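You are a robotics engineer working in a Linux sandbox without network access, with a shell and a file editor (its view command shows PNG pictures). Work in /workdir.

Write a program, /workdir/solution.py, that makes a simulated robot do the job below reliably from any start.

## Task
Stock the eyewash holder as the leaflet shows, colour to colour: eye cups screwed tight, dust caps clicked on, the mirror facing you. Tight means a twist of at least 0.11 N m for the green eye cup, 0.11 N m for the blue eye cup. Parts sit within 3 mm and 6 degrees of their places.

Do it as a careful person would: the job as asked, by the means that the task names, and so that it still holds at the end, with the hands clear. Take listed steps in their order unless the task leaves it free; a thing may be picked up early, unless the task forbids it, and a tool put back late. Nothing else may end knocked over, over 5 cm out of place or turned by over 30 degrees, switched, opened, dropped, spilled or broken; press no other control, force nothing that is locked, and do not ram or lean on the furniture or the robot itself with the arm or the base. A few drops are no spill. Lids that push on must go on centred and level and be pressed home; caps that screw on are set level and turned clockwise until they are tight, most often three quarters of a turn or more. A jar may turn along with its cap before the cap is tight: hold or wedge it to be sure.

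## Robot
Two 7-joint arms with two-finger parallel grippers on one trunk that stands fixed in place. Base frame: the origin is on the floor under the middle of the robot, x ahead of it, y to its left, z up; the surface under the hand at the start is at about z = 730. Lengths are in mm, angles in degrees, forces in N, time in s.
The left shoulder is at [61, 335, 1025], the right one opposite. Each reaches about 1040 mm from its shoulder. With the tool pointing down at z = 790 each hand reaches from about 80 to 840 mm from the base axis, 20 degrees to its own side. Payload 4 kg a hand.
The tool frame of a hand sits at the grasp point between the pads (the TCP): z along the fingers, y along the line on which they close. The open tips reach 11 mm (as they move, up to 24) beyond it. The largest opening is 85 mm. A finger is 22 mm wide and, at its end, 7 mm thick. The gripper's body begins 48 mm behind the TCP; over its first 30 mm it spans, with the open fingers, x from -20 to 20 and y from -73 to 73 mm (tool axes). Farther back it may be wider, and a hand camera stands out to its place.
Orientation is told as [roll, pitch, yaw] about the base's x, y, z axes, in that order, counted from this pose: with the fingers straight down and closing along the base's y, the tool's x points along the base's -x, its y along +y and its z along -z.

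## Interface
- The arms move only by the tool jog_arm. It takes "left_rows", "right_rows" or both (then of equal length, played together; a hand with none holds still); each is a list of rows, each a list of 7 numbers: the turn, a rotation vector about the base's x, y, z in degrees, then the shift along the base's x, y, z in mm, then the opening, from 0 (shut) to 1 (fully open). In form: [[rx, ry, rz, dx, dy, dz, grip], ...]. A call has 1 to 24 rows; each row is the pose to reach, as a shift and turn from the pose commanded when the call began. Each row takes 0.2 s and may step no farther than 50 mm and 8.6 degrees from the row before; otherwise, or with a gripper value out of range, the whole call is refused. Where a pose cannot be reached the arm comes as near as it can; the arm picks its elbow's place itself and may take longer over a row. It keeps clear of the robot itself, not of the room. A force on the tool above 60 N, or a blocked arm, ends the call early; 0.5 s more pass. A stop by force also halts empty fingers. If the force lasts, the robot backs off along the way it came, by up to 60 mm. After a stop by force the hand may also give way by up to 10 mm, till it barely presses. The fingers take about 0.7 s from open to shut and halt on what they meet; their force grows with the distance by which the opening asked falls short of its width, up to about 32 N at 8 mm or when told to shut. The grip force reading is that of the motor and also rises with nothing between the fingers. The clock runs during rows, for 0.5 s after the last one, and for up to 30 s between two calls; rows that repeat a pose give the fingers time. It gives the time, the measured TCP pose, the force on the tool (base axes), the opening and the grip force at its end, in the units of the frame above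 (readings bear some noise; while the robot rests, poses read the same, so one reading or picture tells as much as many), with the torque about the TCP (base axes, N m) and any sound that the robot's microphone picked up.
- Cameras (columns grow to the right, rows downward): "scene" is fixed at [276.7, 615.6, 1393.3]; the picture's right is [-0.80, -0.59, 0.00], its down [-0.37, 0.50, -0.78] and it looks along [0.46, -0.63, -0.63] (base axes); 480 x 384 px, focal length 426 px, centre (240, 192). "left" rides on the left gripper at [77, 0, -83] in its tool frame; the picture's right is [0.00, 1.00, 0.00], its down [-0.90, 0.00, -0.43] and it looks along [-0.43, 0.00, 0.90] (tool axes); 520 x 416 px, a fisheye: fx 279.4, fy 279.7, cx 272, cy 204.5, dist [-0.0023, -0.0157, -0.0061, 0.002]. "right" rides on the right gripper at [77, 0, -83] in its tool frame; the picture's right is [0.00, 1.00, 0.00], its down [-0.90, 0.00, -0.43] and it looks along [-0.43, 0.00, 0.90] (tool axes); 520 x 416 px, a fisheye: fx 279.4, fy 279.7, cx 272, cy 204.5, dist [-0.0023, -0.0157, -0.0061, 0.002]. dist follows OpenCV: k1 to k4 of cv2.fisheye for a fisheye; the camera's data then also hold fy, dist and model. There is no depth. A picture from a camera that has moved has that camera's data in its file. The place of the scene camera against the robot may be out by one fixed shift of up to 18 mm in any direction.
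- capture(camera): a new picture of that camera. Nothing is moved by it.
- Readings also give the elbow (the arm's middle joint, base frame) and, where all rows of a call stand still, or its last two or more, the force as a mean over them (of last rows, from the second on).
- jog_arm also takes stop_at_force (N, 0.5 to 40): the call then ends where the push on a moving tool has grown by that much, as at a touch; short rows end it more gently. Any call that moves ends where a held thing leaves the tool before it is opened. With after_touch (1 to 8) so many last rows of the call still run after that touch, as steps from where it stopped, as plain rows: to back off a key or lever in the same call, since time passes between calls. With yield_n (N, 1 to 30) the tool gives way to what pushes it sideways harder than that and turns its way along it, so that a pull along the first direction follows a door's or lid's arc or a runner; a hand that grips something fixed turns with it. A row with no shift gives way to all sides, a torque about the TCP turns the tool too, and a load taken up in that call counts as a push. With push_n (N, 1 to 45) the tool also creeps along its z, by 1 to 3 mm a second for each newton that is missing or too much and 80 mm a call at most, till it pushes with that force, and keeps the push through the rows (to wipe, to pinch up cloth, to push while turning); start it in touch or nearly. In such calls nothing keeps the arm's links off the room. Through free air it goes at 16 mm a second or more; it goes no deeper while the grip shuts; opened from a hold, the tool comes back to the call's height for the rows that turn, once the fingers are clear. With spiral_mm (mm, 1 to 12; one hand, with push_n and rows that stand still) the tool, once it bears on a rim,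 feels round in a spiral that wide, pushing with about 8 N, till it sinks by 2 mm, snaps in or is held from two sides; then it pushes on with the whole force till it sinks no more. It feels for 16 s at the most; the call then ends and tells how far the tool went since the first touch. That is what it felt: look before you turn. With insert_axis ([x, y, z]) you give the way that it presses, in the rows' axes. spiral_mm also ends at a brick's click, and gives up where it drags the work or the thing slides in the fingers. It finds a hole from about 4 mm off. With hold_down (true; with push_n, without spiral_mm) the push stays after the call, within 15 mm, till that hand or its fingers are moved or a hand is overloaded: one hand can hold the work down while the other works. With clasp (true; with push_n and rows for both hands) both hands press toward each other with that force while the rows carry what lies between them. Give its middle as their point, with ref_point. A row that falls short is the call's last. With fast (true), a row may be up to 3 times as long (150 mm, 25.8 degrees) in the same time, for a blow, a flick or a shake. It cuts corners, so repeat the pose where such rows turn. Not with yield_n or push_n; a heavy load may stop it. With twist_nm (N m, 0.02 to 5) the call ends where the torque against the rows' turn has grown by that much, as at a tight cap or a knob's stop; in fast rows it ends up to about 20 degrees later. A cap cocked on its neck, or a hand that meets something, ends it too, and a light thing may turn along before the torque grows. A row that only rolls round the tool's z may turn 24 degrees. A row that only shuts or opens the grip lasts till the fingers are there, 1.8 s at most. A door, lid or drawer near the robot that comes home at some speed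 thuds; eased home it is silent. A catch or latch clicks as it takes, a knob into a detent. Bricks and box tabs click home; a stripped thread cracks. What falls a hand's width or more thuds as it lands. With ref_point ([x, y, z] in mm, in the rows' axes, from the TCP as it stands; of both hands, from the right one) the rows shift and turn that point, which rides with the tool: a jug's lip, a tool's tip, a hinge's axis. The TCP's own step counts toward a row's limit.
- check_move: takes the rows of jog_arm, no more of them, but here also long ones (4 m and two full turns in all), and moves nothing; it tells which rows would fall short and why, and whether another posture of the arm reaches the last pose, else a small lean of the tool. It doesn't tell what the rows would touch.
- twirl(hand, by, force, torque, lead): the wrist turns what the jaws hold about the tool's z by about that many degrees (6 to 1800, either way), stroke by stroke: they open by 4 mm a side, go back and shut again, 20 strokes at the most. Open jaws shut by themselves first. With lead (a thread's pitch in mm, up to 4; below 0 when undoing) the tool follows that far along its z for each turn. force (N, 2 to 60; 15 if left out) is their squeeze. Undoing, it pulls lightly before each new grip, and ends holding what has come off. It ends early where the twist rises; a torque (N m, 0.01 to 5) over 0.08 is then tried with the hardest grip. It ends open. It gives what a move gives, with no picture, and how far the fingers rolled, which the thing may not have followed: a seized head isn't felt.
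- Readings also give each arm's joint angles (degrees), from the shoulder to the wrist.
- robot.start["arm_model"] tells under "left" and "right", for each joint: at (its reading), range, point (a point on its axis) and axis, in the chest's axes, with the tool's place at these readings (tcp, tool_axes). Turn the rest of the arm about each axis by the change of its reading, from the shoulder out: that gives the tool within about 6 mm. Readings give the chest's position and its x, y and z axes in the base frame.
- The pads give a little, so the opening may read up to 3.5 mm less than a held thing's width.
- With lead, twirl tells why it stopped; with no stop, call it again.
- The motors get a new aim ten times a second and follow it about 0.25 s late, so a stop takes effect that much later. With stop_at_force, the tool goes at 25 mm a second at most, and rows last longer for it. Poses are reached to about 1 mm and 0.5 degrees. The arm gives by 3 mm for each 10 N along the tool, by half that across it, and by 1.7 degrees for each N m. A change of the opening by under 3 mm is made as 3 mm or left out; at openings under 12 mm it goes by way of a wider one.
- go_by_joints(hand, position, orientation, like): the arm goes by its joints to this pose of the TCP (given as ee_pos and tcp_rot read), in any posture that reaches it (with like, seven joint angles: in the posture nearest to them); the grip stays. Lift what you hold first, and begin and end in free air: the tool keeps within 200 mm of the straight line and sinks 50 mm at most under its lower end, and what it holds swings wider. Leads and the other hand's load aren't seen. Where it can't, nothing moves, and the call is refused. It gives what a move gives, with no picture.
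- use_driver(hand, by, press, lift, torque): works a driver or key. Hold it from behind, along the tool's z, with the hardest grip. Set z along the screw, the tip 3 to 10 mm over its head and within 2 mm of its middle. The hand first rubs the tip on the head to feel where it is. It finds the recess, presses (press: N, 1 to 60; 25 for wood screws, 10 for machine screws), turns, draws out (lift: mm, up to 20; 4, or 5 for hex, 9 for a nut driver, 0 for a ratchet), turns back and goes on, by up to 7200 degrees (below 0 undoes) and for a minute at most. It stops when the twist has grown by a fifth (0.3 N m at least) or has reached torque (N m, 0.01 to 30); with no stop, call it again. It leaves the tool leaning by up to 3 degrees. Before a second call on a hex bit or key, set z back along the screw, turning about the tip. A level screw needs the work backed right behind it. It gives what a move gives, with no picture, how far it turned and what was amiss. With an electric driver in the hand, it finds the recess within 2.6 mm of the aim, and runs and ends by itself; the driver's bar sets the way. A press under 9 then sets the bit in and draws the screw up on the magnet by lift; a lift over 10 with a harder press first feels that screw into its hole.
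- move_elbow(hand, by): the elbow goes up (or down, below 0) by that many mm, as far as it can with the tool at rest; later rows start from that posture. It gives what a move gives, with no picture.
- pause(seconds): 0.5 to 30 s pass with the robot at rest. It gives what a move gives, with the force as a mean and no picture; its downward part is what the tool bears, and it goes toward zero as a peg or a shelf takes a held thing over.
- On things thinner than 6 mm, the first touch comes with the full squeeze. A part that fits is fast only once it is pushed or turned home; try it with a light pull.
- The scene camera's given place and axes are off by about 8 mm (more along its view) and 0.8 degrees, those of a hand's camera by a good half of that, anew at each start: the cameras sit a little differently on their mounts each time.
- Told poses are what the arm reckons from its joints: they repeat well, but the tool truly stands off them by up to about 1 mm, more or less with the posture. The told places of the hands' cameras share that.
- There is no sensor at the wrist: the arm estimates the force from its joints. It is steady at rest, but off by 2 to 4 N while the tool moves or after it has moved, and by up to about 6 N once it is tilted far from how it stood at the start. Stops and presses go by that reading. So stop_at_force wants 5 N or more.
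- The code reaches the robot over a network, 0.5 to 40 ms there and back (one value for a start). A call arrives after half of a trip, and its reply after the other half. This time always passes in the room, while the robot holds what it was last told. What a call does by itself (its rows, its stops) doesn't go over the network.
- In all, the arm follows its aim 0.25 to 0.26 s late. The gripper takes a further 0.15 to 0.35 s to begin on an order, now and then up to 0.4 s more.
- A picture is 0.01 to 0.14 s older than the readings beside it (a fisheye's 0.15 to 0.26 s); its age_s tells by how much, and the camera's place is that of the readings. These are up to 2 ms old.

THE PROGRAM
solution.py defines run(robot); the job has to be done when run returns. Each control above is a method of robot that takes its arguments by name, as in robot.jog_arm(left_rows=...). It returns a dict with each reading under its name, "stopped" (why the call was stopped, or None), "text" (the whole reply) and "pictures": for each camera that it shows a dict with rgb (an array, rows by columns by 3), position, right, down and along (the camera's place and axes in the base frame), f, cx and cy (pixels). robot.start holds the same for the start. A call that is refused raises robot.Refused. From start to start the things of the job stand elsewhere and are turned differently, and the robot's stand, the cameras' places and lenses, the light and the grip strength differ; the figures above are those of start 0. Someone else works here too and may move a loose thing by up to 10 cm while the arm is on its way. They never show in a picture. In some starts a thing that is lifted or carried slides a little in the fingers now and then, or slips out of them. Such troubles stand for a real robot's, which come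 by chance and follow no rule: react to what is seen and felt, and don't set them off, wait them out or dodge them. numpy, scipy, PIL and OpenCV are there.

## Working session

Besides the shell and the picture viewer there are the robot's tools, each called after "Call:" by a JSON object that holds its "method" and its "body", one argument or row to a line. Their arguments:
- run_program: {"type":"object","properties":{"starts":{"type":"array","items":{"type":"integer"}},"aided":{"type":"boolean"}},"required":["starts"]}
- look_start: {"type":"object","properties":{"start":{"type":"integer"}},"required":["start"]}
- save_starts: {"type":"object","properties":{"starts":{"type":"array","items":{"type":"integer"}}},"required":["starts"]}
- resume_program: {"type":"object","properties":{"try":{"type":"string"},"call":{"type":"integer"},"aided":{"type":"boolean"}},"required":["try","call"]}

Start 0 reads:
time: 0.0
left_ee_pos: [580.8, 79.2, 996.8]
left_tcp_rot: [0.0, 0.0, 0.1]
left_force: [0.0, 0.0, 0.0]
left_wrist_torque: [0.0, 0.0, 0.0]
left_grip_width: 85.1
left_grip_force: 0.0
left_joint angles: [11.8, 42.9, -31.8, 57.8, 21.1, 84.3, 141.6]
left_elbow: [339.0, 277.9, 1335.0]
right_ee_pos: [521.8, -333.7, 1000.0]
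right_tcp_rot: [-0.1, 0.0, 0.0]
right_force: [0.0, 0.0, 0.0]
right_wrist_torque: [0.0, 0.0, 0.0]
right_grip_width: 85.1
right_grip_force: 0.1
right_joint angles: [36.6, 31.4, 60.4, 87.4, -27.6, 77.3, -153.7]
right_elbow: [245.1, -203.2, 1381.0]
chest position: [-0.1, -0.2, 1024.8]
chest axes: [[1.0, 0.0, 0.0], [0.0, 1.0, 0.0], [0.0, 0.0, 1.0]]
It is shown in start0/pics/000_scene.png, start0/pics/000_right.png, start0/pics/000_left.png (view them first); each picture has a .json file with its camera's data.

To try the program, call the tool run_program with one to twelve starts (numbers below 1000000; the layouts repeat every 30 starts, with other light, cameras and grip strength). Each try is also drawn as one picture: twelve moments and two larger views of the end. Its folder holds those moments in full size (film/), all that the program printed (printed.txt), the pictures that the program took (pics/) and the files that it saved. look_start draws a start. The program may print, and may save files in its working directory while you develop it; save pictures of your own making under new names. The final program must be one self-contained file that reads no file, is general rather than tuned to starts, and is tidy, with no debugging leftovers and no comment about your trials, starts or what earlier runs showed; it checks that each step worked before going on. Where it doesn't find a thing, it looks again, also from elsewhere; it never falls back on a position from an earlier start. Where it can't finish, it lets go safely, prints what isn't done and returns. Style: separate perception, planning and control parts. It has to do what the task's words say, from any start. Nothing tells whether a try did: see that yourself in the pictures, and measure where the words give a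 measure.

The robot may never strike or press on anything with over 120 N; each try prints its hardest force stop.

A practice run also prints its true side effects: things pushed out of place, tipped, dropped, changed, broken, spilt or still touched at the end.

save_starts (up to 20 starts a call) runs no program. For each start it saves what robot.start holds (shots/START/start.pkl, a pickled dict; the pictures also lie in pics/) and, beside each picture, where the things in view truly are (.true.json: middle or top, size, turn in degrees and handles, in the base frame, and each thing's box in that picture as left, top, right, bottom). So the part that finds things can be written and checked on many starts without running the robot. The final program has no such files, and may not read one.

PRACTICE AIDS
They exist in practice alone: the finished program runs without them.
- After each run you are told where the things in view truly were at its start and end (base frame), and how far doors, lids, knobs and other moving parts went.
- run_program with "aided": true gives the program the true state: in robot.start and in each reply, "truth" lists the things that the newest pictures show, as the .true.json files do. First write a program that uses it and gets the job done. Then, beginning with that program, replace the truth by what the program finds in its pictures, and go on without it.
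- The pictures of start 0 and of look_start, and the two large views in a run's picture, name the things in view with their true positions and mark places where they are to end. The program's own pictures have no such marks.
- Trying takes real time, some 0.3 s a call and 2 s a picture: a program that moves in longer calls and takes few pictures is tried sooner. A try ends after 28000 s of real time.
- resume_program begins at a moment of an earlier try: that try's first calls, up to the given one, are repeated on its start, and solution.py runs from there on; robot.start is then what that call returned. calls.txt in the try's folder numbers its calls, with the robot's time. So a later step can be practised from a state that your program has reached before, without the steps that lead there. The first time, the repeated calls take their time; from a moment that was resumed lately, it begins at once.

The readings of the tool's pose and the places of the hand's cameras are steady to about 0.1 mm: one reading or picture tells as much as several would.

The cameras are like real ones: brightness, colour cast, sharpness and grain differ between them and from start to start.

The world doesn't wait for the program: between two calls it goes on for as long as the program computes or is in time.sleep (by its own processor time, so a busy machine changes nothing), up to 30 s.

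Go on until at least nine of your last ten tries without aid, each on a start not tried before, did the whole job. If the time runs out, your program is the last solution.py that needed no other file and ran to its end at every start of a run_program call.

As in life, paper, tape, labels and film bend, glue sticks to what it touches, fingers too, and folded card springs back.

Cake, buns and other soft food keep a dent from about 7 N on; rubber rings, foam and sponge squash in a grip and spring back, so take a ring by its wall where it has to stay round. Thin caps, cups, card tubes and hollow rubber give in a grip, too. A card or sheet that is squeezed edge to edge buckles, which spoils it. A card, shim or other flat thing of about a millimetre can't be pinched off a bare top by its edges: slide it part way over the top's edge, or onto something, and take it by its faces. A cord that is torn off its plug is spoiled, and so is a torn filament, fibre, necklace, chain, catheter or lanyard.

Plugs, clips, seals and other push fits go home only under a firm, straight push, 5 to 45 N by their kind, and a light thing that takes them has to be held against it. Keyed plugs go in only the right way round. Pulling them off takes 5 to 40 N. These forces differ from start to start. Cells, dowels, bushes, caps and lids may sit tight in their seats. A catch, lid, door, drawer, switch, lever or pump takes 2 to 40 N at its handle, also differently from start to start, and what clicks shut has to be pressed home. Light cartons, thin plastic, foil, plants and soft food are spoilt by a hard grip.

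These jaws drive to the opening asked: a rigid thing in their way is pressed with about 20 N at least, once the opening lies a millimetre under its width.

```bash
cd /workdir; ls -laR . | head -50; cat start0/pics/*.json
```

```text
.:
total 16
drwxr-xr-x  4 agent agent 4096 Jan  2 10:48 .
drwxr-xr-x 22 root  root  4096 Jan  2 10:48 ..
drwxr-xr-x  2 agent agent 4096 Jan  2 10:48 pics
drwxr-xr-x  3 agent agent 4096 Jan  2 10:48 start0

./pics:
total 8
drwxr-xr-x 2 agent agent 4096 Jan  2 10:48 .
drwxr-xr-x 4 agent agent 4096 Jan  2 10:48 ..

./start0:
total 12
drwxr-xr-x 3 agent agent 4096 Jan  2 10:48 .
drwxr-xr-x 4 agent agent 4096 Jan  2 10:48 ..
drwxr-xr-x 2 agent agent 4096 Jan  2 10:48 pics

./start0/pics:
total 920
drwxr-xr-x 2 agent agent   4096 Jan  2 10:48 .
drwxr-xr-x 3 agent agent   4096 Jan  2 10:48 ..
-rw-r--r-- 1 agent agent    269 Jan  1  1970 000_left.json
-rw-r--r-- 1 agent agent 277085 Jan  1  1970 000_left.png
-rw-r--r-- 1 agent agent    273 Jan  1  1970 000_right.json
-rw-r--r-- 1 agent agent 336605 Jan  1  1970 000_right.png
-rw-r--r-- 1 agent agent    196 Jan  1  1970 000_scene.json
-rw-r--r-- 1 agent agent 300046 Jan  1  1970 000_scene.png
{"position": [504.5, 80.0, 1079.5], "right": [-0.0016, 1.0, 0.0012], "down": [0.9021, 0.0009, 0.4316], "along": [0.4316, 0.0018, -0.9021], "f": 279.4, "cx": 272.0, "cy": 204.5, "fy": 279.7, "dist": [-0.0023, -0.0157, -0.0061, 0.002], "model": "fisheye", "age_s": 0.256}{"position": [445.2, -333.9, 1083.3], "right": [-0.0003, 1.0, -0.0002], "down": [0.9016, 0.0003, 0.4327], "along": [0.4326, -0.0001, -0.9016], "f": 279.4, "cx": 272.0, "cy": 204.5, "fy": 279.7, "dist": [-0.0023, -0.0157, -0.0061, 0.002], "model": "fisheye", "age_s": 0.167}{"position": [276.7, 615.6, 1393.3], "right": [-0.8039, -0.5948, 0.0], "down":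 [-0.3723, 0.5032, -0.7799], "along": [0.4639, -0.6269, -0.626], "f": 426.0, "cx": 240.0, "cy": 192.0, "age_s": 0.055}
```

View /workdir/start0/pics/000_scene.png

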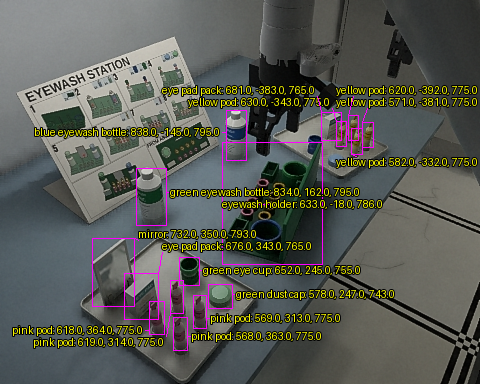

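View /workdir/start0/pics/000_left.png

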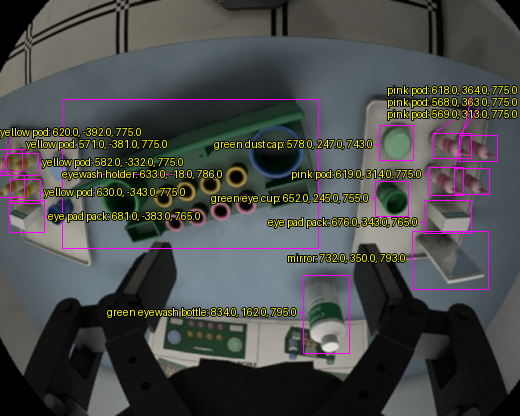

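View /workdir/start0/pics/000_right.png

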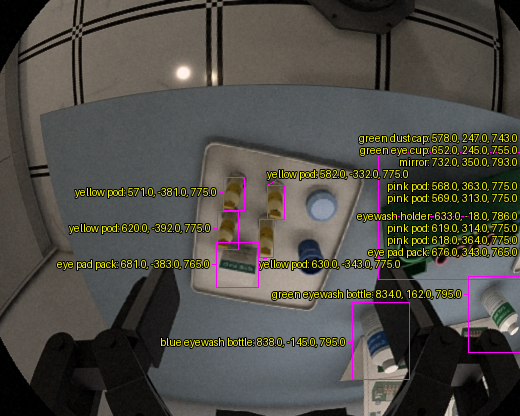

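Call:
{"method": "save_starts", "body": {
  "starts": [0,1,2,3,4,5,6,7,8,9,10,11,12,13,14,15,16,17,18,19]
}}

```text
shots/0: start.pkl, pics/000_scene.true.json, pics/000_right.true.json, pics/000_left.true.json
shots/1: start.pkl, pics/000_scene.true.json, pics/000_right.true.json, pics/000_left.true.json
shots/2: start.pkl, pics/000_scene.true.json, pics/000_right.true.json, pics/000_left.true.json
shots/3: start.pkl, pics/000_scene.true.json, pics/000_right.true.json, pics/000_left.true.json
shots/4: start.pkl, pics/000_scene.true.json, pics/000_right.true.json, pics/000_left.true.json
shots/5: start.pkl, pics/000_scene.true.json, pics/000_right.true.json, pics/000_left.true.json
shots/6: start.pkl, pics/000_scene.true.json, pics/000_right.true.json, pics/000_left.true.json
shots/7: start.pkl, pics/000_scene.true.json, pics/000_right.true.json, pics/000_left.true.json
shots/8: start.pkl, pics/000_scene.true.json, pics/000_right.true.json, pics/000_left.true.json
shots/9: start.pkl, pics/000_scene.true.json, pics/000_right.true.json, pics/000_left.true.json
shots/10: start.pkl, pics/000_scene.true.json, pics/000_right.true.json, pics/000_left.true.json
shots/11: start.pkl, pics/000_scene.true.json, pics/000_right.true.json, pics/000_left.true.json
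shots/12: start.pkl, pics/000_scene.true.json, pics/000_right.true.json, pics/000_left.true.json
shots/13: start.pkl, pics/000_scene.true.json, pics/000_right.true.json, pics/000_left.true.json
shots/14: start.pkl, pics/000_scene.true.json, pics/000_right.true.json, pics/000_left.true.json
shots/15: start.pkl, pics/000_scene.true.json, pics/000_right.true.json, pics/000_left.true.json
shots/16: start.pkl, pics/000_scene.true.json, pics/000_right.true.json, pics/000_left.true.json
shots/17: start.pkl, pics/000_scene.true.json, pics/000_right.true.json, pics/000_left.true.json
shots/18: start.pkl, pics/000_scene.true.json, pics/000_right.true.json, pics/000_left.true.json
shots/19: start.pkl, pics/000_scene.true.json, pics/000_right.true.json, pics/000_left.true.json
```

Call:
{"method": "look_start", "body": {
  "start": 1
}}

```text
time: 0.0
left_ee_pos: [524.0, 144.2, 1028.0]
left_tcp_rot: [0.0, 0.0, 0.0]
left_force: [0.0, 0.0, 0.0]
left_wrist_torque: [0.0, 0.0, 0.0]
left_grip_width: 85.1
left_grip_force: 0.0
left_joint angles: [0.7, 31.7, -37.1, 73.3, 18.7, 80.9, 143.5]
left_elbow: [277.9, 333.9, 1385.0]
right_ee_pos: [414.5, -198.2, 1081.7]
right_tcp_rot: [0.0, 0.0, 0.0]
right_force: [0.0, 0.0, 0.0]
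right_wrist_torque: [0.0, 0.0, 0.0]
right_grip_width: 85.1
right_grip_force: 0.1
right_joint angles: [-29.8, 22.0, -71.5, 88.2, 20.9, 84.9, 137.7]
right_elbow: [186.9, -414.1, 1417.0]
chest position: [-0.1, 0.1, 1024.7]
chest axes: [[1.0, 0.0, 0.0], [0.0, 1.0, 0.0], [0.0, 0.0, 1.0]]
pictures: runs/002_start1/pics/000_scene.png, runs/002_start1/pics/000_right.png, runs/002_start1/pics/000_left.png
```

```bash
cd /workdir; ls shots/0 shots/0/pics; for f in shots/0/pics/*.true.json; do echo $f; cat $f; echo; done; python -c "
import pickle
d=pickle.load(open('shots/0/start.pkl','rb'))
for k,v in d.items():
    if k!='pictures': print(k, v)
for k,v in d['pictures'].items(): print(k, {a:(b if a!='rgb' else b.shape) for a,b in v.items()})
"; nproc; free -g; python --version; python -c "import cv2, scipy, numpy; print(cv2.__version__, scipy.__version__, numpy.__version__)"; pip list 2>/dev/null
```

```text
shots/0:
pics
start.pkl

shots/0/pics:
000_left.json
000_left.png
000_left.true.json
000_right.json
000_right.png
000_right.true.json
000_scene.json
000_scene.png
000_scene.true.json
shots/0/pics/000_left.true.json
{"time_s": 0.0, "things": [{"name": "eyewash holder", "centre": [633.0, -18.0, 786.0], "size": [300.0, 132.0, 112.0], "yaw": 106.0, "tilt": 0, "foot_top_z": [730.0, 842.0], "box": [62, 99, 318, 248]}, {"name": "green eyewash bottle", "centre": [834.0, 162.0, 795.0], "size": [52.0, 52.0, 130.0], "yaw": 68.0, "tilt": 0, "foot_top_z": [730.0, 860.0], "box": [303, 275, 349, 353]}, {"name": "pink pod", "centre": [569.0, 313.0, 775.0], "size": [18.0, 18.0, 82.0], "yaw": -89.0, "tilt": 0, "foot_top_z": [734.0, 816.0], "box": [433, 133, 471, 158]}, {"name": "pink pod", "centre": [568.0, 363.0, 775.0], "size": [18.0, 18.0, 82.0], "yaw": -89.0, "tilt": 0, "foot_top_z": [734.0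, 816.0], "box": [459, 135, 497, 161]}, {"name": "pink pod", "centre": [619.0, 314.0, 775.0], "size": [18.0, 18.0, 82.0], "yaw": -89.0, "tilt": 0, "foot_top_z": [734.0, 816.0], "box": [428, 167, 463, 195]}, {"name": "pink pod", "centre": [618.0, 364.0, 775.0], "size": [18.0, 18.0, 82.0], "yaw": -89.0, "tilt": 0, "foot_top_z": [734.0, 816.0], "box": [454, 168, 489, 194]}, {"name": "eye pad pack", "centre": [676.0, 343.0, 765.0], "size": [48.0, 22.0, 62.0], "yaw": -89.0, "tilt": 0, "foot_top_z": [734.0, 796.0], "box": [424, 200, 471, 233]}, {"name": "blue eyewash bottle", "centre": [838.0, -145.0, 795.0], "size": [52.0, 52.0, 130.0], "yaw": -111.0, "tilt": 0, "foot_top_z": [730.0, 860.0]}, {"name": "yellow pod", "centre": [582.0, -332.0, 775.0], "size": [18.0, 18.0, 82.0], "yaw": -102.0, "tilt": 0, "foot_top_z": [734.0, 816.0], "box": [6, 153, 38, 175]}, {"name": "yellow pod", "centre": [571.0, -381.0, 775.0], "size": [18.0, 18.0, 82.0], "yaw": -102.0, "tilt": 0, "foot_top_z": [734.0, 816.0], "box": [-8, 149, 22, 171]}, {"name": "yellow pod", "centre": [630.0, -343.0, 775.0], "size": [18.0, 18.0, 82.0], "yaw": -102.0, "tilt": 0, "foot_top_z": [734.0, 816.0], "box": [10, 179, 40, 203]}, {"name": "yellow pod", "centre": [620.0, -392.0, 775.0], "size": [18.0, 18.0, 82.0], "yaw": -102.0, "tilt": 0, "foot_top_z": [734.0, 816.0], "box": [-4, 175, 24, 197]}, {"name": "eye pad pack", "centre": [681.0, -383.0, 765.0], "size": [48.0, 22.0, 62.0], "yaw": -102.0, "tilt": 0, "foot_top_z": [734.0, 796.0], "box": [9, 200, 44, 232]}, {"name": "mirror", "centre": [732.0, 350.0, 793.0], "size": [70.0, 6.0, 118.0], "yaw": -89.0, "tilt": 2, "foot_top_z": [734.0, 852.0], "box": [412, 231, 488, 289]}, {"name": "green eye cup", "centre": [652.0, 245.0, 755.0], "size": [36.0, 36.0, 42.0], "yaw":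 -89.0, "tilt": 0, "foot_top_z": [734.0, 776.0], "box": [375, 181, 408, 216]}, {"name": "green dust cap", "centre": [578.0, 247.0, 743.0], "size": [42.0, 42.0, 19.0], "yaw": -89.0, "tilt": 0, "foot_top_z": [734.0, 753.0], "box": [379, 125, 413, 160]}]}
shots/0/pics/000_right.true.json
{"time_s": 0.0, "things": [{"name": "eyewash holder", "centre": [633.0, -18.0, 786.0], "size": [300.0, 132.0, 112.0], "yaw": 106.0, "tilt": 0, "foot_top_z": [730.0, 842.0], "box": [378, 152, 558, 279]}, {"name": "green eyewash bottle", "centre": [834.0, 162.0, 795.0], "size": [52.0, 52.0, 130.0], "yaw": 68.0, "tilt": 0, "foot_top_z": [730.0, 860.0], "box": [468, 276, 529, 352]}, {"name": "pink pod", "centre": [569.0, 313.0, 775.0], "size": [18.0, 18.0, 82.0], "yaw": -89.0, "tilt": 0, "foot_top_z": [734.0, 816.0], "box": [561, 187, 577, 204]}, {"name": "pink pod", "centre": [568.0, 363.0, 775.0], "size": [18.0, 18.0, 82.0], "yaw": -89.0, "tilt": 0, "foot_top_z": [734.0, 816.0], "box": [569, 187, 577, 197]}, {"name": "pink pod", "centre": [619.0, 314.0, 775.0], "size": [18.0, 18.0, 82.0], "yaw": -89.0, "tilt": 0, "foot_top_z": [734.0, 816.0], "box": [555, 207, 576, 230]}, {"name": "pink pod", "centre": [618.0, 364.0, 775.0], "size": [18.0, 18.0, 82.0], "yaw": -89.0, "tilt": 0, "foot_top_z": [734.0, 816.0], "box": [563, 207, 577, 225]}, {"name": "eye pad pack", "centre": [676.0, 343.0, 765.0], "size": [48.0, 22.0, 62.0], "yaw": -89.0, "tilt": 0, "foot_top_z": [734.0, 796.0], "box": [548, 224, 572, 252]}, {"name": "blue eyewash bottle", "centre": [838.0, -145.0, 795.0], "size": [52.0, 52.0, 130.0], "yaw": -111.0, "tilt": 0, "foot_top_z": [730.0, 860.0], "box": [352, 302, 409, 379]}, {"name": "yellow pod", "centre": [582.0, -332.0, 775.0], "size": [18.0, 18.0, 82.0], "yaw": -102.0, "tilt": 0, "foot_top_z":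 [734.0, 816.0], "box": [267, 185, 284, 219]}, {"name": "yellow pod", "centre": [571.0, -381.0, 775.0], "size": [18.0, 18.0, 82.0], "yaw": -102.0, "tilt": 0, "foot_top_z": [734.0, 816.0], "box": [223, 177, 244, 210]}, {"name": "yellow pod", "centre": [630.0, -343.0, 775.0], "size": [18.0, 18.0, 82.0], "yaw": -102.0, "tilt": 0, "foot_top_z": [734.0, 816.0], "box": [259, 219, 273, 257]}, {"name": "yellow pod", "centre": [620.0, -392.0, 775.0], "size": [18.0, 18.0, 82.0], "yaw": -102.0, "tilt": 0, "foot_top_z": [734.0, 816.0], "box": [217, 211, 238, 249]}, {"name": "eye pad pack", "centre": [681.0, -383.0, 765.0], "size": [48.0, 22.0, 62.0], "yaw": -102.0, "tilt": 0, "foot_top_z": [734.0, 796.0], "box": [216, 242, 258, 287]}, {"name": "mirror", "centre": [732.0, 350.0, 793.0], "size": [70.0, 6.0, 118.0], "yaw": -89.0, "tilt": 2, "foot_top_z": [734.0, 852.0], "box": [533, 242, 576, 293]}, {"name": "green eye cup", "centre": [652.0, 245.0, 755.0], "size": [36.0, 36.0, 42.0], "yaw": -89.0, "tilt": 0, "foot_top_z": [734.0, 776.0], "box": [532, 216, 553, 242]}, {"name": "green dust cap", "centre": [578.0, 247.0, 743.0], "size": [42.0, 42.0, 19.0], "yaw": -89.0, "tilt": 0, "foot_top_z": [734.0, 753.0], "box": [544, 183, 556, 204]}]}
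shots/0/pics/000_scene.true.json
{"time_s": 0.0, "things": [{"name": "eyewash holder", "centre": [633.0, -18.0, 786.0], "size": [300.0, 132.0, 112.0], "yaw": 106.0, "tilt": 0, "foot_top_z": [730.0, 842.0], "box": [222, 142, 322, 264]}, {"name": "green eyewash bottle", "centre": [834.0, 162.0, 795.0], "size": [52.0, 52.0, 130.0], "yaw": 68.0, "tilt": 0, "foot_top_z": [730.0, 860.0], "box": [136, 168, 166, 225]}, {"name": "pink pod", "centre": [569.0, 313.0, 775.0], "size": [18.0, 18.0, 82.0], "yaw": -89.0, "tilt": 0, "foot_top_z": [734.0, 816.0], "box": [193, 295, 206, 328]}, {"name": "pink pod", "centre": [568.0, 363.0, 775.0], "size": [18.0, 18.0, 82.0], "yaw": -89.0, "tilt": 0, "foot_top_z": [734.0, 816.0], "box": [173, 317, 187, 350]}, {"name": "pink pod", "centre": [619.0, 314.0, 775.0], "size": [18.0, 18.0, 82.0], "yaw": -89.0, "tilt": 0, "foot_top_z": [734.0, 816.0], "box": [170, 280, 183, 313]}, {"name": "pink pod", "centre": [618.0, 364.0, 775.0], "size": [18.0, 18.0, 82.0], "yaw": -89.0, "tilt": 0, "foot_top_z": [734.0, 816.0], "box": [149, 301, 164, 334]}, {"name": "eye pad pack", "centre": [676.0, 343.0, 765.0], "size": [48.0, 22.0, 62.0], "yaw": -89.0, "tilt": 0, "foot_top_z": [734.0, 796.0], "box": [124, 273, 158, 319]}, {"name": "blue eyewash bottle", "centre": [838.0, -145.0, 795.0], "size": [52.0, 52.0, 130.0], "yaw": -111.0, "tilt": 0, "foot_top_z": [730.0, 860.0], "box": [226, 110, 246, 160]}, {"name": "yellow pod", "centre": [582.0, -332.0, 775.0], "size": [18.0, 18.0, 82.0], "yaw": -102.0, "tilt": 0, "foot_top_z": [734.0, 816.0], "box": [351, 128, 362, 154]}, {"name": "yellow pod", "centre": [571.0, -381.0, 775.0], "size": [18.0, 18.0, 82.0], "yaw": -102.0, "tilt": 0, "foot_top_z": [734.0, 816.0], "box": [362, 122, 373, 147]}, {"name": "yellow pod", "centre":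 [630.0, -343.0, 775.0], "size": [18.0, 18.0, 82.0], "yaw": -102.0, "tilt": 0, "foot_top_z": [734.0, 816.0], "box": [336, 121, 346, 146]}, {"name": "yellow pod", "centre": [620.0, -392.0, 775.0], "size": [18.0, 18.0, 82.0], "yaw": -102.0, "tilt": 0, "foot_top_z": [734.0, 816.0], "box": [348, 115, 358, 140]}, {"name": "eye pad pack", "centre": [681.0, -383.0, 765.0], "size": [48.0, 22.0, 62.0], "yaw": -102.0, "tilt": 0, "foot_top_z": [734.0, 796.0], "box": [321, 112, 341, 140]}, {"name": "mirror", "centre": [732.0, 350.0, 793.0], "size": [70.0, 6.0, 118.0], "yaw": -89.0, "tilt": 2, "foot_top_z": [734.0, 852.0], "box": [92, 238, 134, 306]}, {"name": "green eye cup", "centre": [652.0, 245.0, 755.0], "size": [36.0, 36.0, 42.0], "yaw": -89.0, "tilt": 0, "foot_top_z": [734.0, 776.0], "box": [179, 257, 199, 285]}, {"name": "green dust cap", "centre": [578.0, 247.0, 743.0], "size": [42.0, 42.0, 19.0], "yaw": -89.0, "tilt": 0, "foot_top_z": [734.0, 753.0], "box": [208, 284, 232, 308]}]}
stopped None
text time: 0.0
left_ee_pos: [580.8, 79.2, 996.8]
left_tcp_rot: [0.0, 0.0, 0.1]
left_force: [0.0, 0.0, 0.0]
left_wrist_torque: [0.0, 0.0, 0.0]
left_grip_width: 85.1
left_grip_force: 0.0
left_joint angles: [11.8, 42.9, -31.8, 57.8, 21.1, 84.3, 141.6]
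left_elbow: [339.0, 277.9, 1335.0]
right_ee_pos: [521.8, -333.7, 1000.0]
right_tcp_rot: [-0.1, 0.0, 0.0]
right_force: [0.0, 0.0, 0.0]
right_wrist_torque: [0.0, 0.0, 0.0]
right_grip_width: 85.1
right_grip_force: 0.1
right_joint angles: [36.6, 31.4, 60.4, 87.4, -27.6, 77.3, -153.7]
right_elbow: [245.1, -203.2, 1381.0]
chest position: [-0.1, -0.2, 1024.8]
chest axes: [[1.0, 0.0, 0.0], [0.0, 1.0, 0.0], [0.0, 0.0, 1.0]]
time 0.0
left_ee_pos [580.8, 79.2, 996.8]
left_tcp_rot [0.0, 0.0, 0.1]
left_force [0.0, 0.0, 0.0]
left_wrist_torque [0.0, 0.0, 0.0]
left_grip_width 85.1
left_grip_force 0.0
left_joint angles [11.8, 42.9, -31.8, 57.8, 21.1, 84.3, 141.6]
left_elbow [339.0, 277.9, 1335.0]
right_ee_pos [521.8, -333.7, 1000.0]
right_tcp_rot [-0.1, 0.0, 0.0]
right_force [0.0, 0.0, 0.0]
right_wrist_torque [0.0, 0.0, 0.0]
right_grip_width 85.1
right_grip_force 0.1
right_joint angles [36.6, 31.4, 60.4, 87.4, -27.6, 77.3, -153.7]
right_elbow [245.1, -203.2, 1381.0]
chest position [-0.1, -0.2, 1024.8]
chest axes [[1.0, 0.0, 0.0], [0.0, 1.0, 0.0], [0.0, 0.0, 1.0]]
arm_model {'left': {'at': [11.76, 42.92, -31.78, 57.8, 21.15, 84.32, 141.56], 'range': [[-175.0, 175.0], [-126.0, 126.0], [-175.0, 175.0], [2.0, 145.0], [-175.0, 175.0], [-117.0, 117.0], [-175.0, 175.0]], 'point': [[60.0, 330.0, -128.4], [61.1, 335.3, 0.0], [202.6, 312.3, 154.1], [339.4, 278.3, 310.4], [498.5, 144.8, 291.9], [581.0, 79.2, 281.4], [580.9, 79.2, 113.9]], 'axis': [[0.0, 0.0, -1.0], [0.2038, 0.979, 0.0], [0.6667, -0.1388, 0.7323], [0.5508, 0.7537, -0.3586], [0.7802, -0.6176, -0.0996], [0.6207, 0.7841, 0.0004], [-0.0003, 0.0007, -1.0]], 'slides': [False, False, False, False, False, False, False], 'tcp': [580.8, 79.3, -28.1], 'tool_axes': [[-1.0, -0.0014, 0.0003], [-0.0014, 1.0, 0.0007], [-0.0003, 0.0007, -1.0]]}, 'right':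 {'at': [36.64, 31.38, 60.44, 87.43, -27.61, 77.33, -153.72], 'range': [[-175.0, 175.0], [-126.0, 126.0], [-175.0, 175.0], [2.0, 145.0], [-175.0, 175.0], [-117.0, 117.0], [-175.0, 175.0]], 'point': [[60.0, -330.0, -128.4], [63.2, -334.3, 0.0], [154.9, -274.1, 179.6], [244.7, -203.3, 356.3], [429.0, -288.1, 308.0], [521.8, -333.7, 284.8], [522.0, -333.7, 117.4]], 'axis': [[0.0, 0.0, 1.0], [-0.5968, 0.8024, 0.0], [-0.4178, -0.3107, -0.8538], [0.3015, 0.8391, -0.4529], [-0.875, 0.4322, 0.2183], [0.4427, 0.8966, -0.0006], [-0.0006, 0.001, 1.0]], 'slides': [False, False, False, False, False, False, False], 'tcp': [522.0, -333.9, -24.7], 'tool_axes': [[-1.0, -0.0001, -0.0006], [-0.0001, 1.0, -0.001], [0.0006, -0.001, -1.0]]}}
scene {'position': array([ 276.7,  615.6, 1393.3]), 'right': array([-0.8039, -0.5948,  0.    ]), 'down': array([-0.3723,  0.5032, -0.7799]), 'along': array([ 0.4639, -0.6269, -0.626 ]), 'f': 426.0, 'cx': 240.0, 'cy': 192.0, 'age_s': 0.055, 'rgb': (384, 480, 3)}
right {'position': array([ 445.2, -333.9, 1083.3]), 'right': array([-3.e-04,  1.e+00, -2.e-04]), 'down': array([9.016e-01, 3.000e-04, 4.327e-01]), 'along': array([ 4.326e-01, -1.000e-04, -9.016e-01]), 'f': 279.4, 'cx': 272.0, 'cy': 204.5, 'fy': 279.7, 'dist': array([-0.0023, -0.0157, -0.0061,  0.002 ]), 'model': 'fisheye', 'age_s': 0.167, 'rgb': (416, 520, 3)}
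left {'position': array([ 504.5,   80. , 1079.5]), 'right': array([-0.0016,  1.    ,  0.0012]), 'down': array([9.021e-01, 9.000e-04, 4.316e-01]), 'along': array([ 0.4316,  0.0018, -0.9021]), 'f': 279.4, 'cx': 272.0, 'cy': 204.5, 'fy': 279.7, 'dist': array([-0.0023, -0.0157, -0.0061,  0.002 ]), 'model': 'fisheye', 'age_s': 0.256, 'rgb': (416, 520, 3)}
2
               total        used        free      shared  buff/cache   available
Mem:               3           0           3           0           0           3
Swap:              0           0           0
Python 3.13.15
4.12.0 1.16.1 2.3.5
```

Call:
{"method": "save_starts", "body": {
  "starts": [20,21,22,23,24,25,26,27,28,29]
}}

```text
shots/20: start.pkl, pics/000_scene.true.json, pics/000_right.true.json, pics/000_left.true.json
shots/21: start.pkl, pics/000_scene.true.json, pics/000_right.true.json, pics/000_left.true.json
shots/22: start.pkl, pics/000_scene.true.json, pics/000_right.true.json, pics/000_left.true.json
shots/23: start.pkl, pics/000_scene.true.json, pics/000_right.true.json, pics/000_left.true.json
shots/24: start.pkl, pics/000_scene.true.json, pics/000_right.true.json, pics/000_left.true.json
shots/25: start.pkl, pics/000_scene.true.json, pics/000_right.true.json, pics/000_left.true.json
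shots/26: start.pkl, pics/000_scene.true.json, pics/000_right.true.json, pics/000_left.true.json
shots/27: start.pkl, pics/000_scene.true.json, pics/000_right.true.json, pics/000_left.true.json
shots/28: start.pkl, pics/000_scene.true.json, pics/000_right.true.json, pics/000_left.true.json
shots/29: start.pkl, pics/000_scene.true.json, pics/000_right.true.json, pics/000_left.true.json
```

```bash
cd /workdir; mkdir -p tmp; cat > tmp/mont.py <<'E'
import pickle, json, numpy as np, cv2
ims=[]
for s in range(30):
    d=pickle.load(open(f'shots/{s}/start.pkl','rb'))
    ims.append(d['pictures']['scene']['rgb'])
for k in range(3):
    sub=ims[k*12:k*12+12]
    while len(sub)<12: sub.append(sub[0]*0)
    m=np.vstack([np.hstack(sub[i*4:i*4+4]) for i in range(3)])
    cv2.imwrite(f'tmp/scenes{k}.png',m[:,:,::-1])
for s in range(30):
    T={}
    for c in ['scene','left','right']:
        for t in json.load(open(f'shots/{s}/pics/000_{c}.true.json'))['things']:
            T[(t['name'],tuple(t['centre']))]=t
    d=pickle.load(open(f'shots/{s}/start.pkl','rb'))
    print('---',s,d['left_ee_pos'],d['right_ee_pos'],d['pictures']['scene']['position'])
    out=[]
    seen=set()
    for (n,c),t in sorted(T.items()):
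        if 'pod' in n and n in seen: continue
        seen.add(n)
        out.append(f"{n.replace('eyewash ','')}:{[int(x) for x in c]}@{int(t['yaw'])}")
    print('; '.join(out))
E
python tmp/mont.py
```

```text
--- 0 [580.8, 79.2, 996.8] [521.8, -333.7, 1000.0] [ 276.7  615.6 1393.3]
blue bottle:[838, -145, 795]@-111; eye pad pack:[676, 343, 765]@-89; eye pad pack:[681, -383, 765]@-102; holder:[633, -18, 786]@106; green dust cap:[578, 247, 743]@-89; green eye cup:[652, 245, 755]@-89; green bottle:[834, 162, 795]@68; mirror:[732, 350, 793]@-89; pink pod:[568, 363, 775]@-89; yellow pod:[571, -381, 775]@-102
--- 1 [524.0, 144.2, 1028.0] [414.5, -198.2, 1081.7] [ 313.2  700.2 1456.3]
blue bottle:[786, -222, 795]@108; eye pad pack:[542, -325, 765]@-100; eye pad pack:[604, 397, 765]@-88; holder:[594, 20, 786]@41; green dust cap:[508, 299, 743]@-88; green eye cup:[582, 298, 755]@-88; green bottle:[654, 308, 799]@-88; mirror:[661, 404, 793]@-88; pink pod:[496, 415, 775]@-88; yellow pod:[432, -328, 775]@-100
--- 2 [447.6, 104.3, 1077.4] [496.8, -219.4, 1001.6] [  97.1  610.1 1413.9]
blue bottle:[806, -139, 795]@-15; eye pad pack:[634, -291, 765]@-95; eye pad pack:[656, 332, 765]@-92; holder:[716, 44, 786]@19; green dust cap:[553, 242, 743]@-92; green eye cup:[627, 235, 755]@-92; green bottle:[852, 371, 795]@-26; mirror:[713, 335, 793]@-92; pink pod:[547, 308, 775]@-92; yellow pod:[525, -304, 775]@-95
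--- 3 [451.8, 85.6, 1101.4] [535.1, -399.1, 1004.9] [ 271.2  434.7 1588.6]
blue bottle:[710, -191, 795]@180; eye pad pack:[540, -357, 765]@-91; eye pad pack:[561, 294, 765]@-89; holder:[558, 47, 786]@-1; green dust cap:[462, 199, 743]@-89; green eye cup:[536, 196, 755]@-89; green bottle:[627, 203, 799]@70; mirror:[617, 300, 793]@-89; pink pod:[452, 315, 775]@-89; yellow pod:[432, -377, 775]@-91
--- 4 [535.9, 88.0, 1000.1] [466.3, -279.6, 1049.7] [ 505.7 -504.  1645.5]
blue bottle:[729, -253, 799]@113; eye pad pack:[650, -353, 765]@-98; eye pad pack:[698, 325, 765]@-82; holder:[672, -47, 786]@-15; green dust cap:[612, 219, 743]@-82; green eye cup:[685, 225, 755]@-82; green bottle:[831, 181, 795]@132; mirror:[756, 338, 793]@-82; pink pod:[588, 332, 775]@-82; yellow pod:[540, -359, 775]@-98
--- 5 [438.8, 137.1, 1046.4] [476.5, -369.1, 1013.6] [ 187.  -555.1 1476.4]
blue bottle:[747, -219, 795]@77; eye pad pack:[572, -334, 765]@-90; eye pad pack:[626, 351, 765]@-90; holder:[606, -18, 786]@161; green dust cap:[526, 256, 743]@-90; green eye cup:[600, 253, 755]@-90; green bottle:[724, 146, 795]@-9; mirror:[682, 356, 793]@-90; pink pod:[518, 322, 775]@-90; yellow pod:[464, -356, 775]@-90
--- 6 [534.4, 98.0, 1013.9] [536.7, -399.6, 997.5] [ 250.   215.9 2063.6]
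blue bottle:[794, -326, 795]@48; eye pad pack:[636, -381, 765]@-93; eye pad pack:[695, 303, 765]@-101; holder:[666, -90, 786]@-166; green dust cap:[579, 231, 743]@-101; green eye cup:[650, 212, 755]@-101; green bottle:[818, 70, 795]@-152; mirror:[751, 297, 793]@-101; pink pod:[584, 297, 775]@-101; yellow pod:[527, -397, 775]@-93
--- 7 [537.5, 77.8, 1000.2] [411.8, -355.9, 1100.1] [-2.1000e+00 -9.4310e+02  2.1838e+03]
blue bottle:[797, -260, 795]@-175; eye pad pack:[552, 274, 765]@-99; eye pad pack:[575, -408, 765]@-95; holder:[592, 25, 786]@-179; green dust cap:[438, 197, 743]@-99; green eye cup:[510, 181, 755]@-99; green bottle:[715, 176, 795]@56; mirror:[609, 269, 793]@-99; pink pod:[441, 264, 775]@-99; yellow pod:[465, -421, 775]@-95
--- 8 [517.3, 165.6, 1010.9] [484.5, -246.2, 1043.3] [ 354.2  680.6 1473.9]
blue bottle:[695, -260, 795]@-114; eye pad pack:[554, 324, 765]@-91; eye pad pack:[579, -307, 765]@-81; holder:[633, -36, 786]@-2; green dust cap:[452, 233, 743]@-91; green eye cup:[526, 227, 755]@-91; green bottle:[762, 321, 795]@-50; mirror:[611, 328, 793]@-91; pink pod:[445, 299, 775]@-91; yellow pod:[468, -297, 775]@-81
--- 9 [452.2, 83.0, 1056.8] [441.6, -316.7, 1071.6] [ 288.8 -766.2 1926.2]
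blue bottle:[762, -261, 795]@-129; eye pad pack:[589, -425, 765]@-89; eye pad pack:[618, 300, 765]@-96; holder:[633, -23, 786]@-4; green dust cap:[509, 216, 743]@-96; green eye cup:[583, 205, 755]@-96; green bottle:[764, 239, 795]@-59; mirror:[675, 300, 793]@-96; pink pod:[508, 283, 775]@-96; yellow pod:[481, -399, 775]@-89
--- 10 [520.6, 156.8, 1038.4] [428.8, -166.8, 1058.2] [  -49.5 -1166.9  1813.4]
blue bottle:[691, -242, 799]@-98; eye pad pack:[614, 437, 765]@-84; eye pad pack:[616, -298, 765]@-111; holder:[657, 120, 786]@33; green dust cap:[524, 334, 743]@-84; green eye cup:[598, 337, 755]@-84; green bottle:[848, 409, 795]@-132; mirror:[670, 448, 793]@-84; pink pod:[504, 449, 775]@-84; yellow pod:[507, -280, 775]@-111
--- 11 [436.7, 143.5, 1083.2] [489.3, -237.0, 1046.1] [-194.5 -822.1 2121.5]
blue bottle:[637, -234, 799]@66; eye pad pack:[563, -337, 765]@-95; eye pad pack:[570, 366, 765]@-82; holder:[552, 27, 786]@-42; green dust cap:[485, 259, 743]@-82; green eye cup:[559, 265, 755]@-82; green bottle:[648, 288, 799]@-97; mirror:[629, 380, 793]@-82; pink pod:[460, 372, 775]@-82; yellow pod:[453, -350, 775]@-95
--- 12 [543.1, 20.5, 1060.3] [401.7, -366.0, 1089.2] [ 150.9 -994.  1651.1]
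blue bottle:[695, -425, 795]@127; eye pad pack:[560, 252, 765]@-99; eye pad pack:[571, -429, 765]@-97; holder:[578, -113, 786]@19; green dust cap:[446, 175, 743]@-99; green eye cup:[519, 159, 755]@-99; green bottle:[808, 209, 795]@15; mirror:[616, 248, 793]@-99; pink pod:[449, 241, 775]@-99; yellow pod:[461, -438, 775]@-97
--- 13 [375.8, 21.2, 1003.0] [540.7, -510.7, 998.8] [ 433.7 -262.8 1803.7]
blue bottle:[768, -252, 795]@162; eye pad pack:[606, 243, 765]@-95; eye pad pack:[608, -441, 765]@-76; holder:[633, -43, 786]@-10; green dust cap:[499, 157, 743]@-95; green eye cup:[572, 147, 755]@-95; green bottle:[752, 154, 795]@82; mirror:[663, 243, 793]@-95; pink pod:[496, 224, 775]@-95; yellow pod:[497, -440, 775]@-76
--- 14 [524.1, 144.1, 1005.0] [445.2, -311.3, 1081.0] [ 508.7  159.2 1746.5]
blue bottle:[733, -354, 799]@-175; eye pad pack:[656, 290, 765]@-94; eye pad pack:[675, -362, 765]@-81; holder:[683, -50, 786]@159; green dust cap:[550, 203, 743]@-94; green eye cup:[624, 194, 755]@-94; green bottle:[822, 252, 795]@92; mirror:[713, 291, 793]@-94; pink pod:[547, 269, 775]@-94; yellow pod:[564, -351, 775]@-81
--- 15 [434.9, 149.8, 1053.4] [479.6, -256.0, 1051.8] [ 496.   593.5 1608.4]
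blue bottle:[780, -209, 795]@-90; eye pad pack:[556, -296, 765]@-92; eye pad pack:[567, 394, 765]@-95; holder:[574, -11, 786]@160; green dust cap:[460, 308, 743]@-95; green eye cup:[534, 298, 755]@-95; green bottle:[724, 267, 795]@74; mirror:[624, 394, 793]@-95; pink pod:[457, 374, 775]@-95; yellow pod:[448, -314, 775]@-92
--- 16 [437.6, 141.0, 1093.6] [486.7, -244.1, 1003.3] [ 129.3  564.1 1355.1]
blue bottle:[884, -324, 795]@-65; eye pad pack:[672, -349, 765]@-90; eye pad pack:[710, 343, 765]@-90; holder:[650, -22, 786]@-50; green dust cap:[611, 249, 743]@-90; green eye cup:[685, 245, 755]@-90; green bottle:[833, 236, 795]@109; mirror:[770, 349, 793]@-90; pink pod:[602, 365, 775]@-90; yellow pod:[564, -370, 775]@-90
--- 17 [421.4, 183.6, 1084.9] [455.7, -297.0, 1093.7] [ 453.5  512.1 1613.7]
blue bottle:[763, -127, 795]@81; eye pad pack:[608, -278, 765]@-98; eye pad pack:[611, 348, 765]@-90; holder:[667, 60, 786]@-158; green dust cap:[510, 254, 743]@-90; green eye cup:[584, 250, 755]@-90; green bottle:[779, 340, 795]@-180; mirror:[668, 352, 793]@-90; pink pod:[503, 320, 775]@-90; yellow pod:[498, -284, 775]@-98
--- 18 [432.6, 155.5, 1081.2] [422.6, -181.8, 1104.3] [ 410.9  548.1 1640.3]
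blue bottle:[900, -259, 795]@-78; eye pad pack:[659, -312, 765]@-98; eye pad pack:[662, 348, 765]@-85; holder:[673, 76, 786]@-171; green dust cap:[570, 245, 743]@-85; green eye cup:[644, 248, 755]@-85; green bottle:[895, 357, 795]@67; mirror:[717, 358, 793]@-85; pink pod:[552, 360, 775]@-85; yellow pod:[549, -320, 775]@-98
--- 19 [514.8, 173.9, 1034.2] [461.7, -286.5, 1018.4] [ 193.4 -686.8 1808. ]
blue bottle:[753, -325, 799]@-1; eye pad pack:[676, 334, 765]@-87; eye pad pack:[692, -342, 765]@-92; holder:[590, -9, 786]@-91; green dust cap:[581, 234, 743]@-87; green eye cup:[655, 234, 755]@-87; green bottle:[845, 168, 795]@154; mirror:[732, 342, 793]@-87; pink pod:[567, 350, 775]@-87; yellow pod:[583, -361, 775]@-92
--- 20 [375.3, 23.2, 1102.2] [544.0, -428.6, 1024.3] [ 267.7  199.6 2058.5]
blue bottle:[669, -376, 799]@-101; eye pad pack:[553, 227, 765]@-90; eye pad pack:[606, -456, 765]@-101; holder:[616, -154, 786]@-19; green dust cap:[453, 132, 743]@-90; green eye cup:[527, 129, 755]@-90; green bottle:[719, 73, 795]@115; mirror:[609, 232, 793]@-90; pink pod:[445, 198, 775]@-90; yellow pod:[496, -458, 775]@-101
--- 21 [444.7, 116.0, 1040.3] [401.8, -223.7, 1100.1] [ 539.2 -668.9 1530.4]
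blue bottle:[894, -179, 795]@-142; eye pad pack:[657, -322, 765]@-77; eye pad pack:[707, 390, 765]@-96; holder:[650, 33, 786]@-4; green dust cap:[598, 307, 743]@-96; green eye cup:[671, 295, 755]@-96; green bottle:[779, 192, 795]@-103; mirror:[764, 389, 793]@-96; pink pod:[597, 373, 775]@-96; yellow pod:[545, -320, 775]@-77
--- 22 [452.3, 83.4, 1068.2] [442.8, -315.0, 1087.7] [ 421.5 -776.1 1351.6]
blue bottle:[737, -392, 799]@-78; eye pad pack:[660, 292, 765]@-92; eye pad pack:[679, -393, 765]@-91; holder:[682, -46, 786]@32; green dust cap:[557, 200, 743]@-92; green eye cup:[631, 194, 755]@-92; green bottle:[827, 276, 795]@-36; mirror:[716, 295, 793]@-92; pink pod:[551, 267, 775]@-92; yellow pod:[571, -414, 775]@-91
--- 23 [506.8, 196.1, 1054.0] [462.6, -286.3, 1041.8] [ 264.2  707.4 1358.3]
blue bottle:[820, -116, 795]@-72; eye pad pack:[655, 370, 765]@-93; eye pad pack:[665, -332, 765]@-88; holder:[661, 57, 786]@164; green dust cap:[550, 282, 743]@-93; green eye cup:[624, 274, 755]@-93; green bottle:[904, 318, 795]@-154; mirror:[712, 372, 793]@-93; pink pod:[546, 348, 775]@-93; yellow pod:[556, -307, 775]@-88
--- 24 [373.7, 40.1, 1025.2] [535.6, -445.8, 1023.8] [ 482.2  525.6 1567.6]
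blue bottle:[777, -238, 795]@151; eye pad pack:[670, 298, 765]@-92; eye pad pack:[693, -383, 765]@-73; holder:[673, -86, 786]@7; green dust cap:[566, 208, 743]@-92; green eye cup:[640, 201, 755]@-92; green bottle:[889, 206, 795]@18; mirror:[726, 301, 793]@-92; pink pod:[561, 274, 775]@-92; yellow pod:[581, -387, 775]@-73
--- 25 [453.8, 76.5, 1072.0] [522.3, -461.1, 1033.3] [ 198.4  304.8 2087.3]
blue bottle:[634, -369, 799]@-115; eye pad pack:[557, 260, 765]@-95; eye pad pack:[569, -377, 765]@-97; holder:[598, -58, 786]@-152; green dust cap:[449, 176, 743]@-95; green eye cup:[522, 165, 755]@-95; green bottle:[778, 270, 795]@-16; mirror:[614, 260, 793]@-95; pink pod:[447, 243, 775]@-95; yellow pod:[459, -386, 775]@-97
--- 26 [450.4, 92.8, 1038.9] [434.9, -325.6, 1046.9] [ 463.5  578.7 1552.6]
blue bottle:[791, -143, 795]@112; eye pad pack:[643, -354, 765]@-97; eye pad pack:[652, 336, 765]@-92; holder:[667, -14, 786]@-2; green dust cap:[548, 246, 743]@-92; green eye cup:[622, 239, 755]@-92; green bottle:[804, 319, 795]@61; mirror:[709, 339, 793]@-92; pink pod:[543, 312, 775]@-92; yellow pod:[533, -362, 775]@-97
--- 27 [446.8, 109.4, 1094.3] [478.2, -258.4, 1063.1] [ 363.5  191.2 1797.9]
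blue bottle:[706, -242, 795]@-123; eye pad pack:[537, -349, 765]@-84; eye pad pack:[558, 318, 765]@-83; holder:[561, 0, 786]@3; green dust cap:[471, 212, 743]@-83; green eye cup:[545, 218, 755]@-83; green bottle:[772, 318, 795]@97; mirror:[613, 330, 793]@-83; pink pod:[448, 326, 775]@-83; yellow pod:[427, -333, 775]@-84
--- 28 [538.7, 71.3, 1068.8] [498.1, -564.4, 1030.5] [ -297.6 -1621.6  2259.9]
blue bottle:[859, -423, 795]@-12; eye pad pack:[653, -481, 765]@-89; eye pad pack:[653, 189, 765]@-97; holder:[735, -130, 786]@144; green dust cap:[542, 108, 743]@-97; green eye cup:[615, 95, 755]@-97; green bottle:[934, 180, 795]@101; mirror:[709, 187, 793]@-97; pink pod:[542, 174, 775]@-97; yellow pod:[544, -456, 775]@-89
--- 29 [374.2, 36.1, 1042.6] [472.5, -349.6, 1015.8] [ 458.2 -592.8 1651. ]
blue bottle:[714, -364, 799]@54; eye pad pack:[625, 298, 765]@-89; eye pad pack:[636, -458, 765]@-97; holder:[605, -77, 786]@-6; green dust cap:[525, 203, 743]@-89; green eye cup:[599, 200, 755]@-89; green bottle:[776, 89, 795]@69; mirror:[681, 304, 793]@-89; pink pod:[516, 319, 775]@-89; yellow pod:[527, -467, 775]@-97
```

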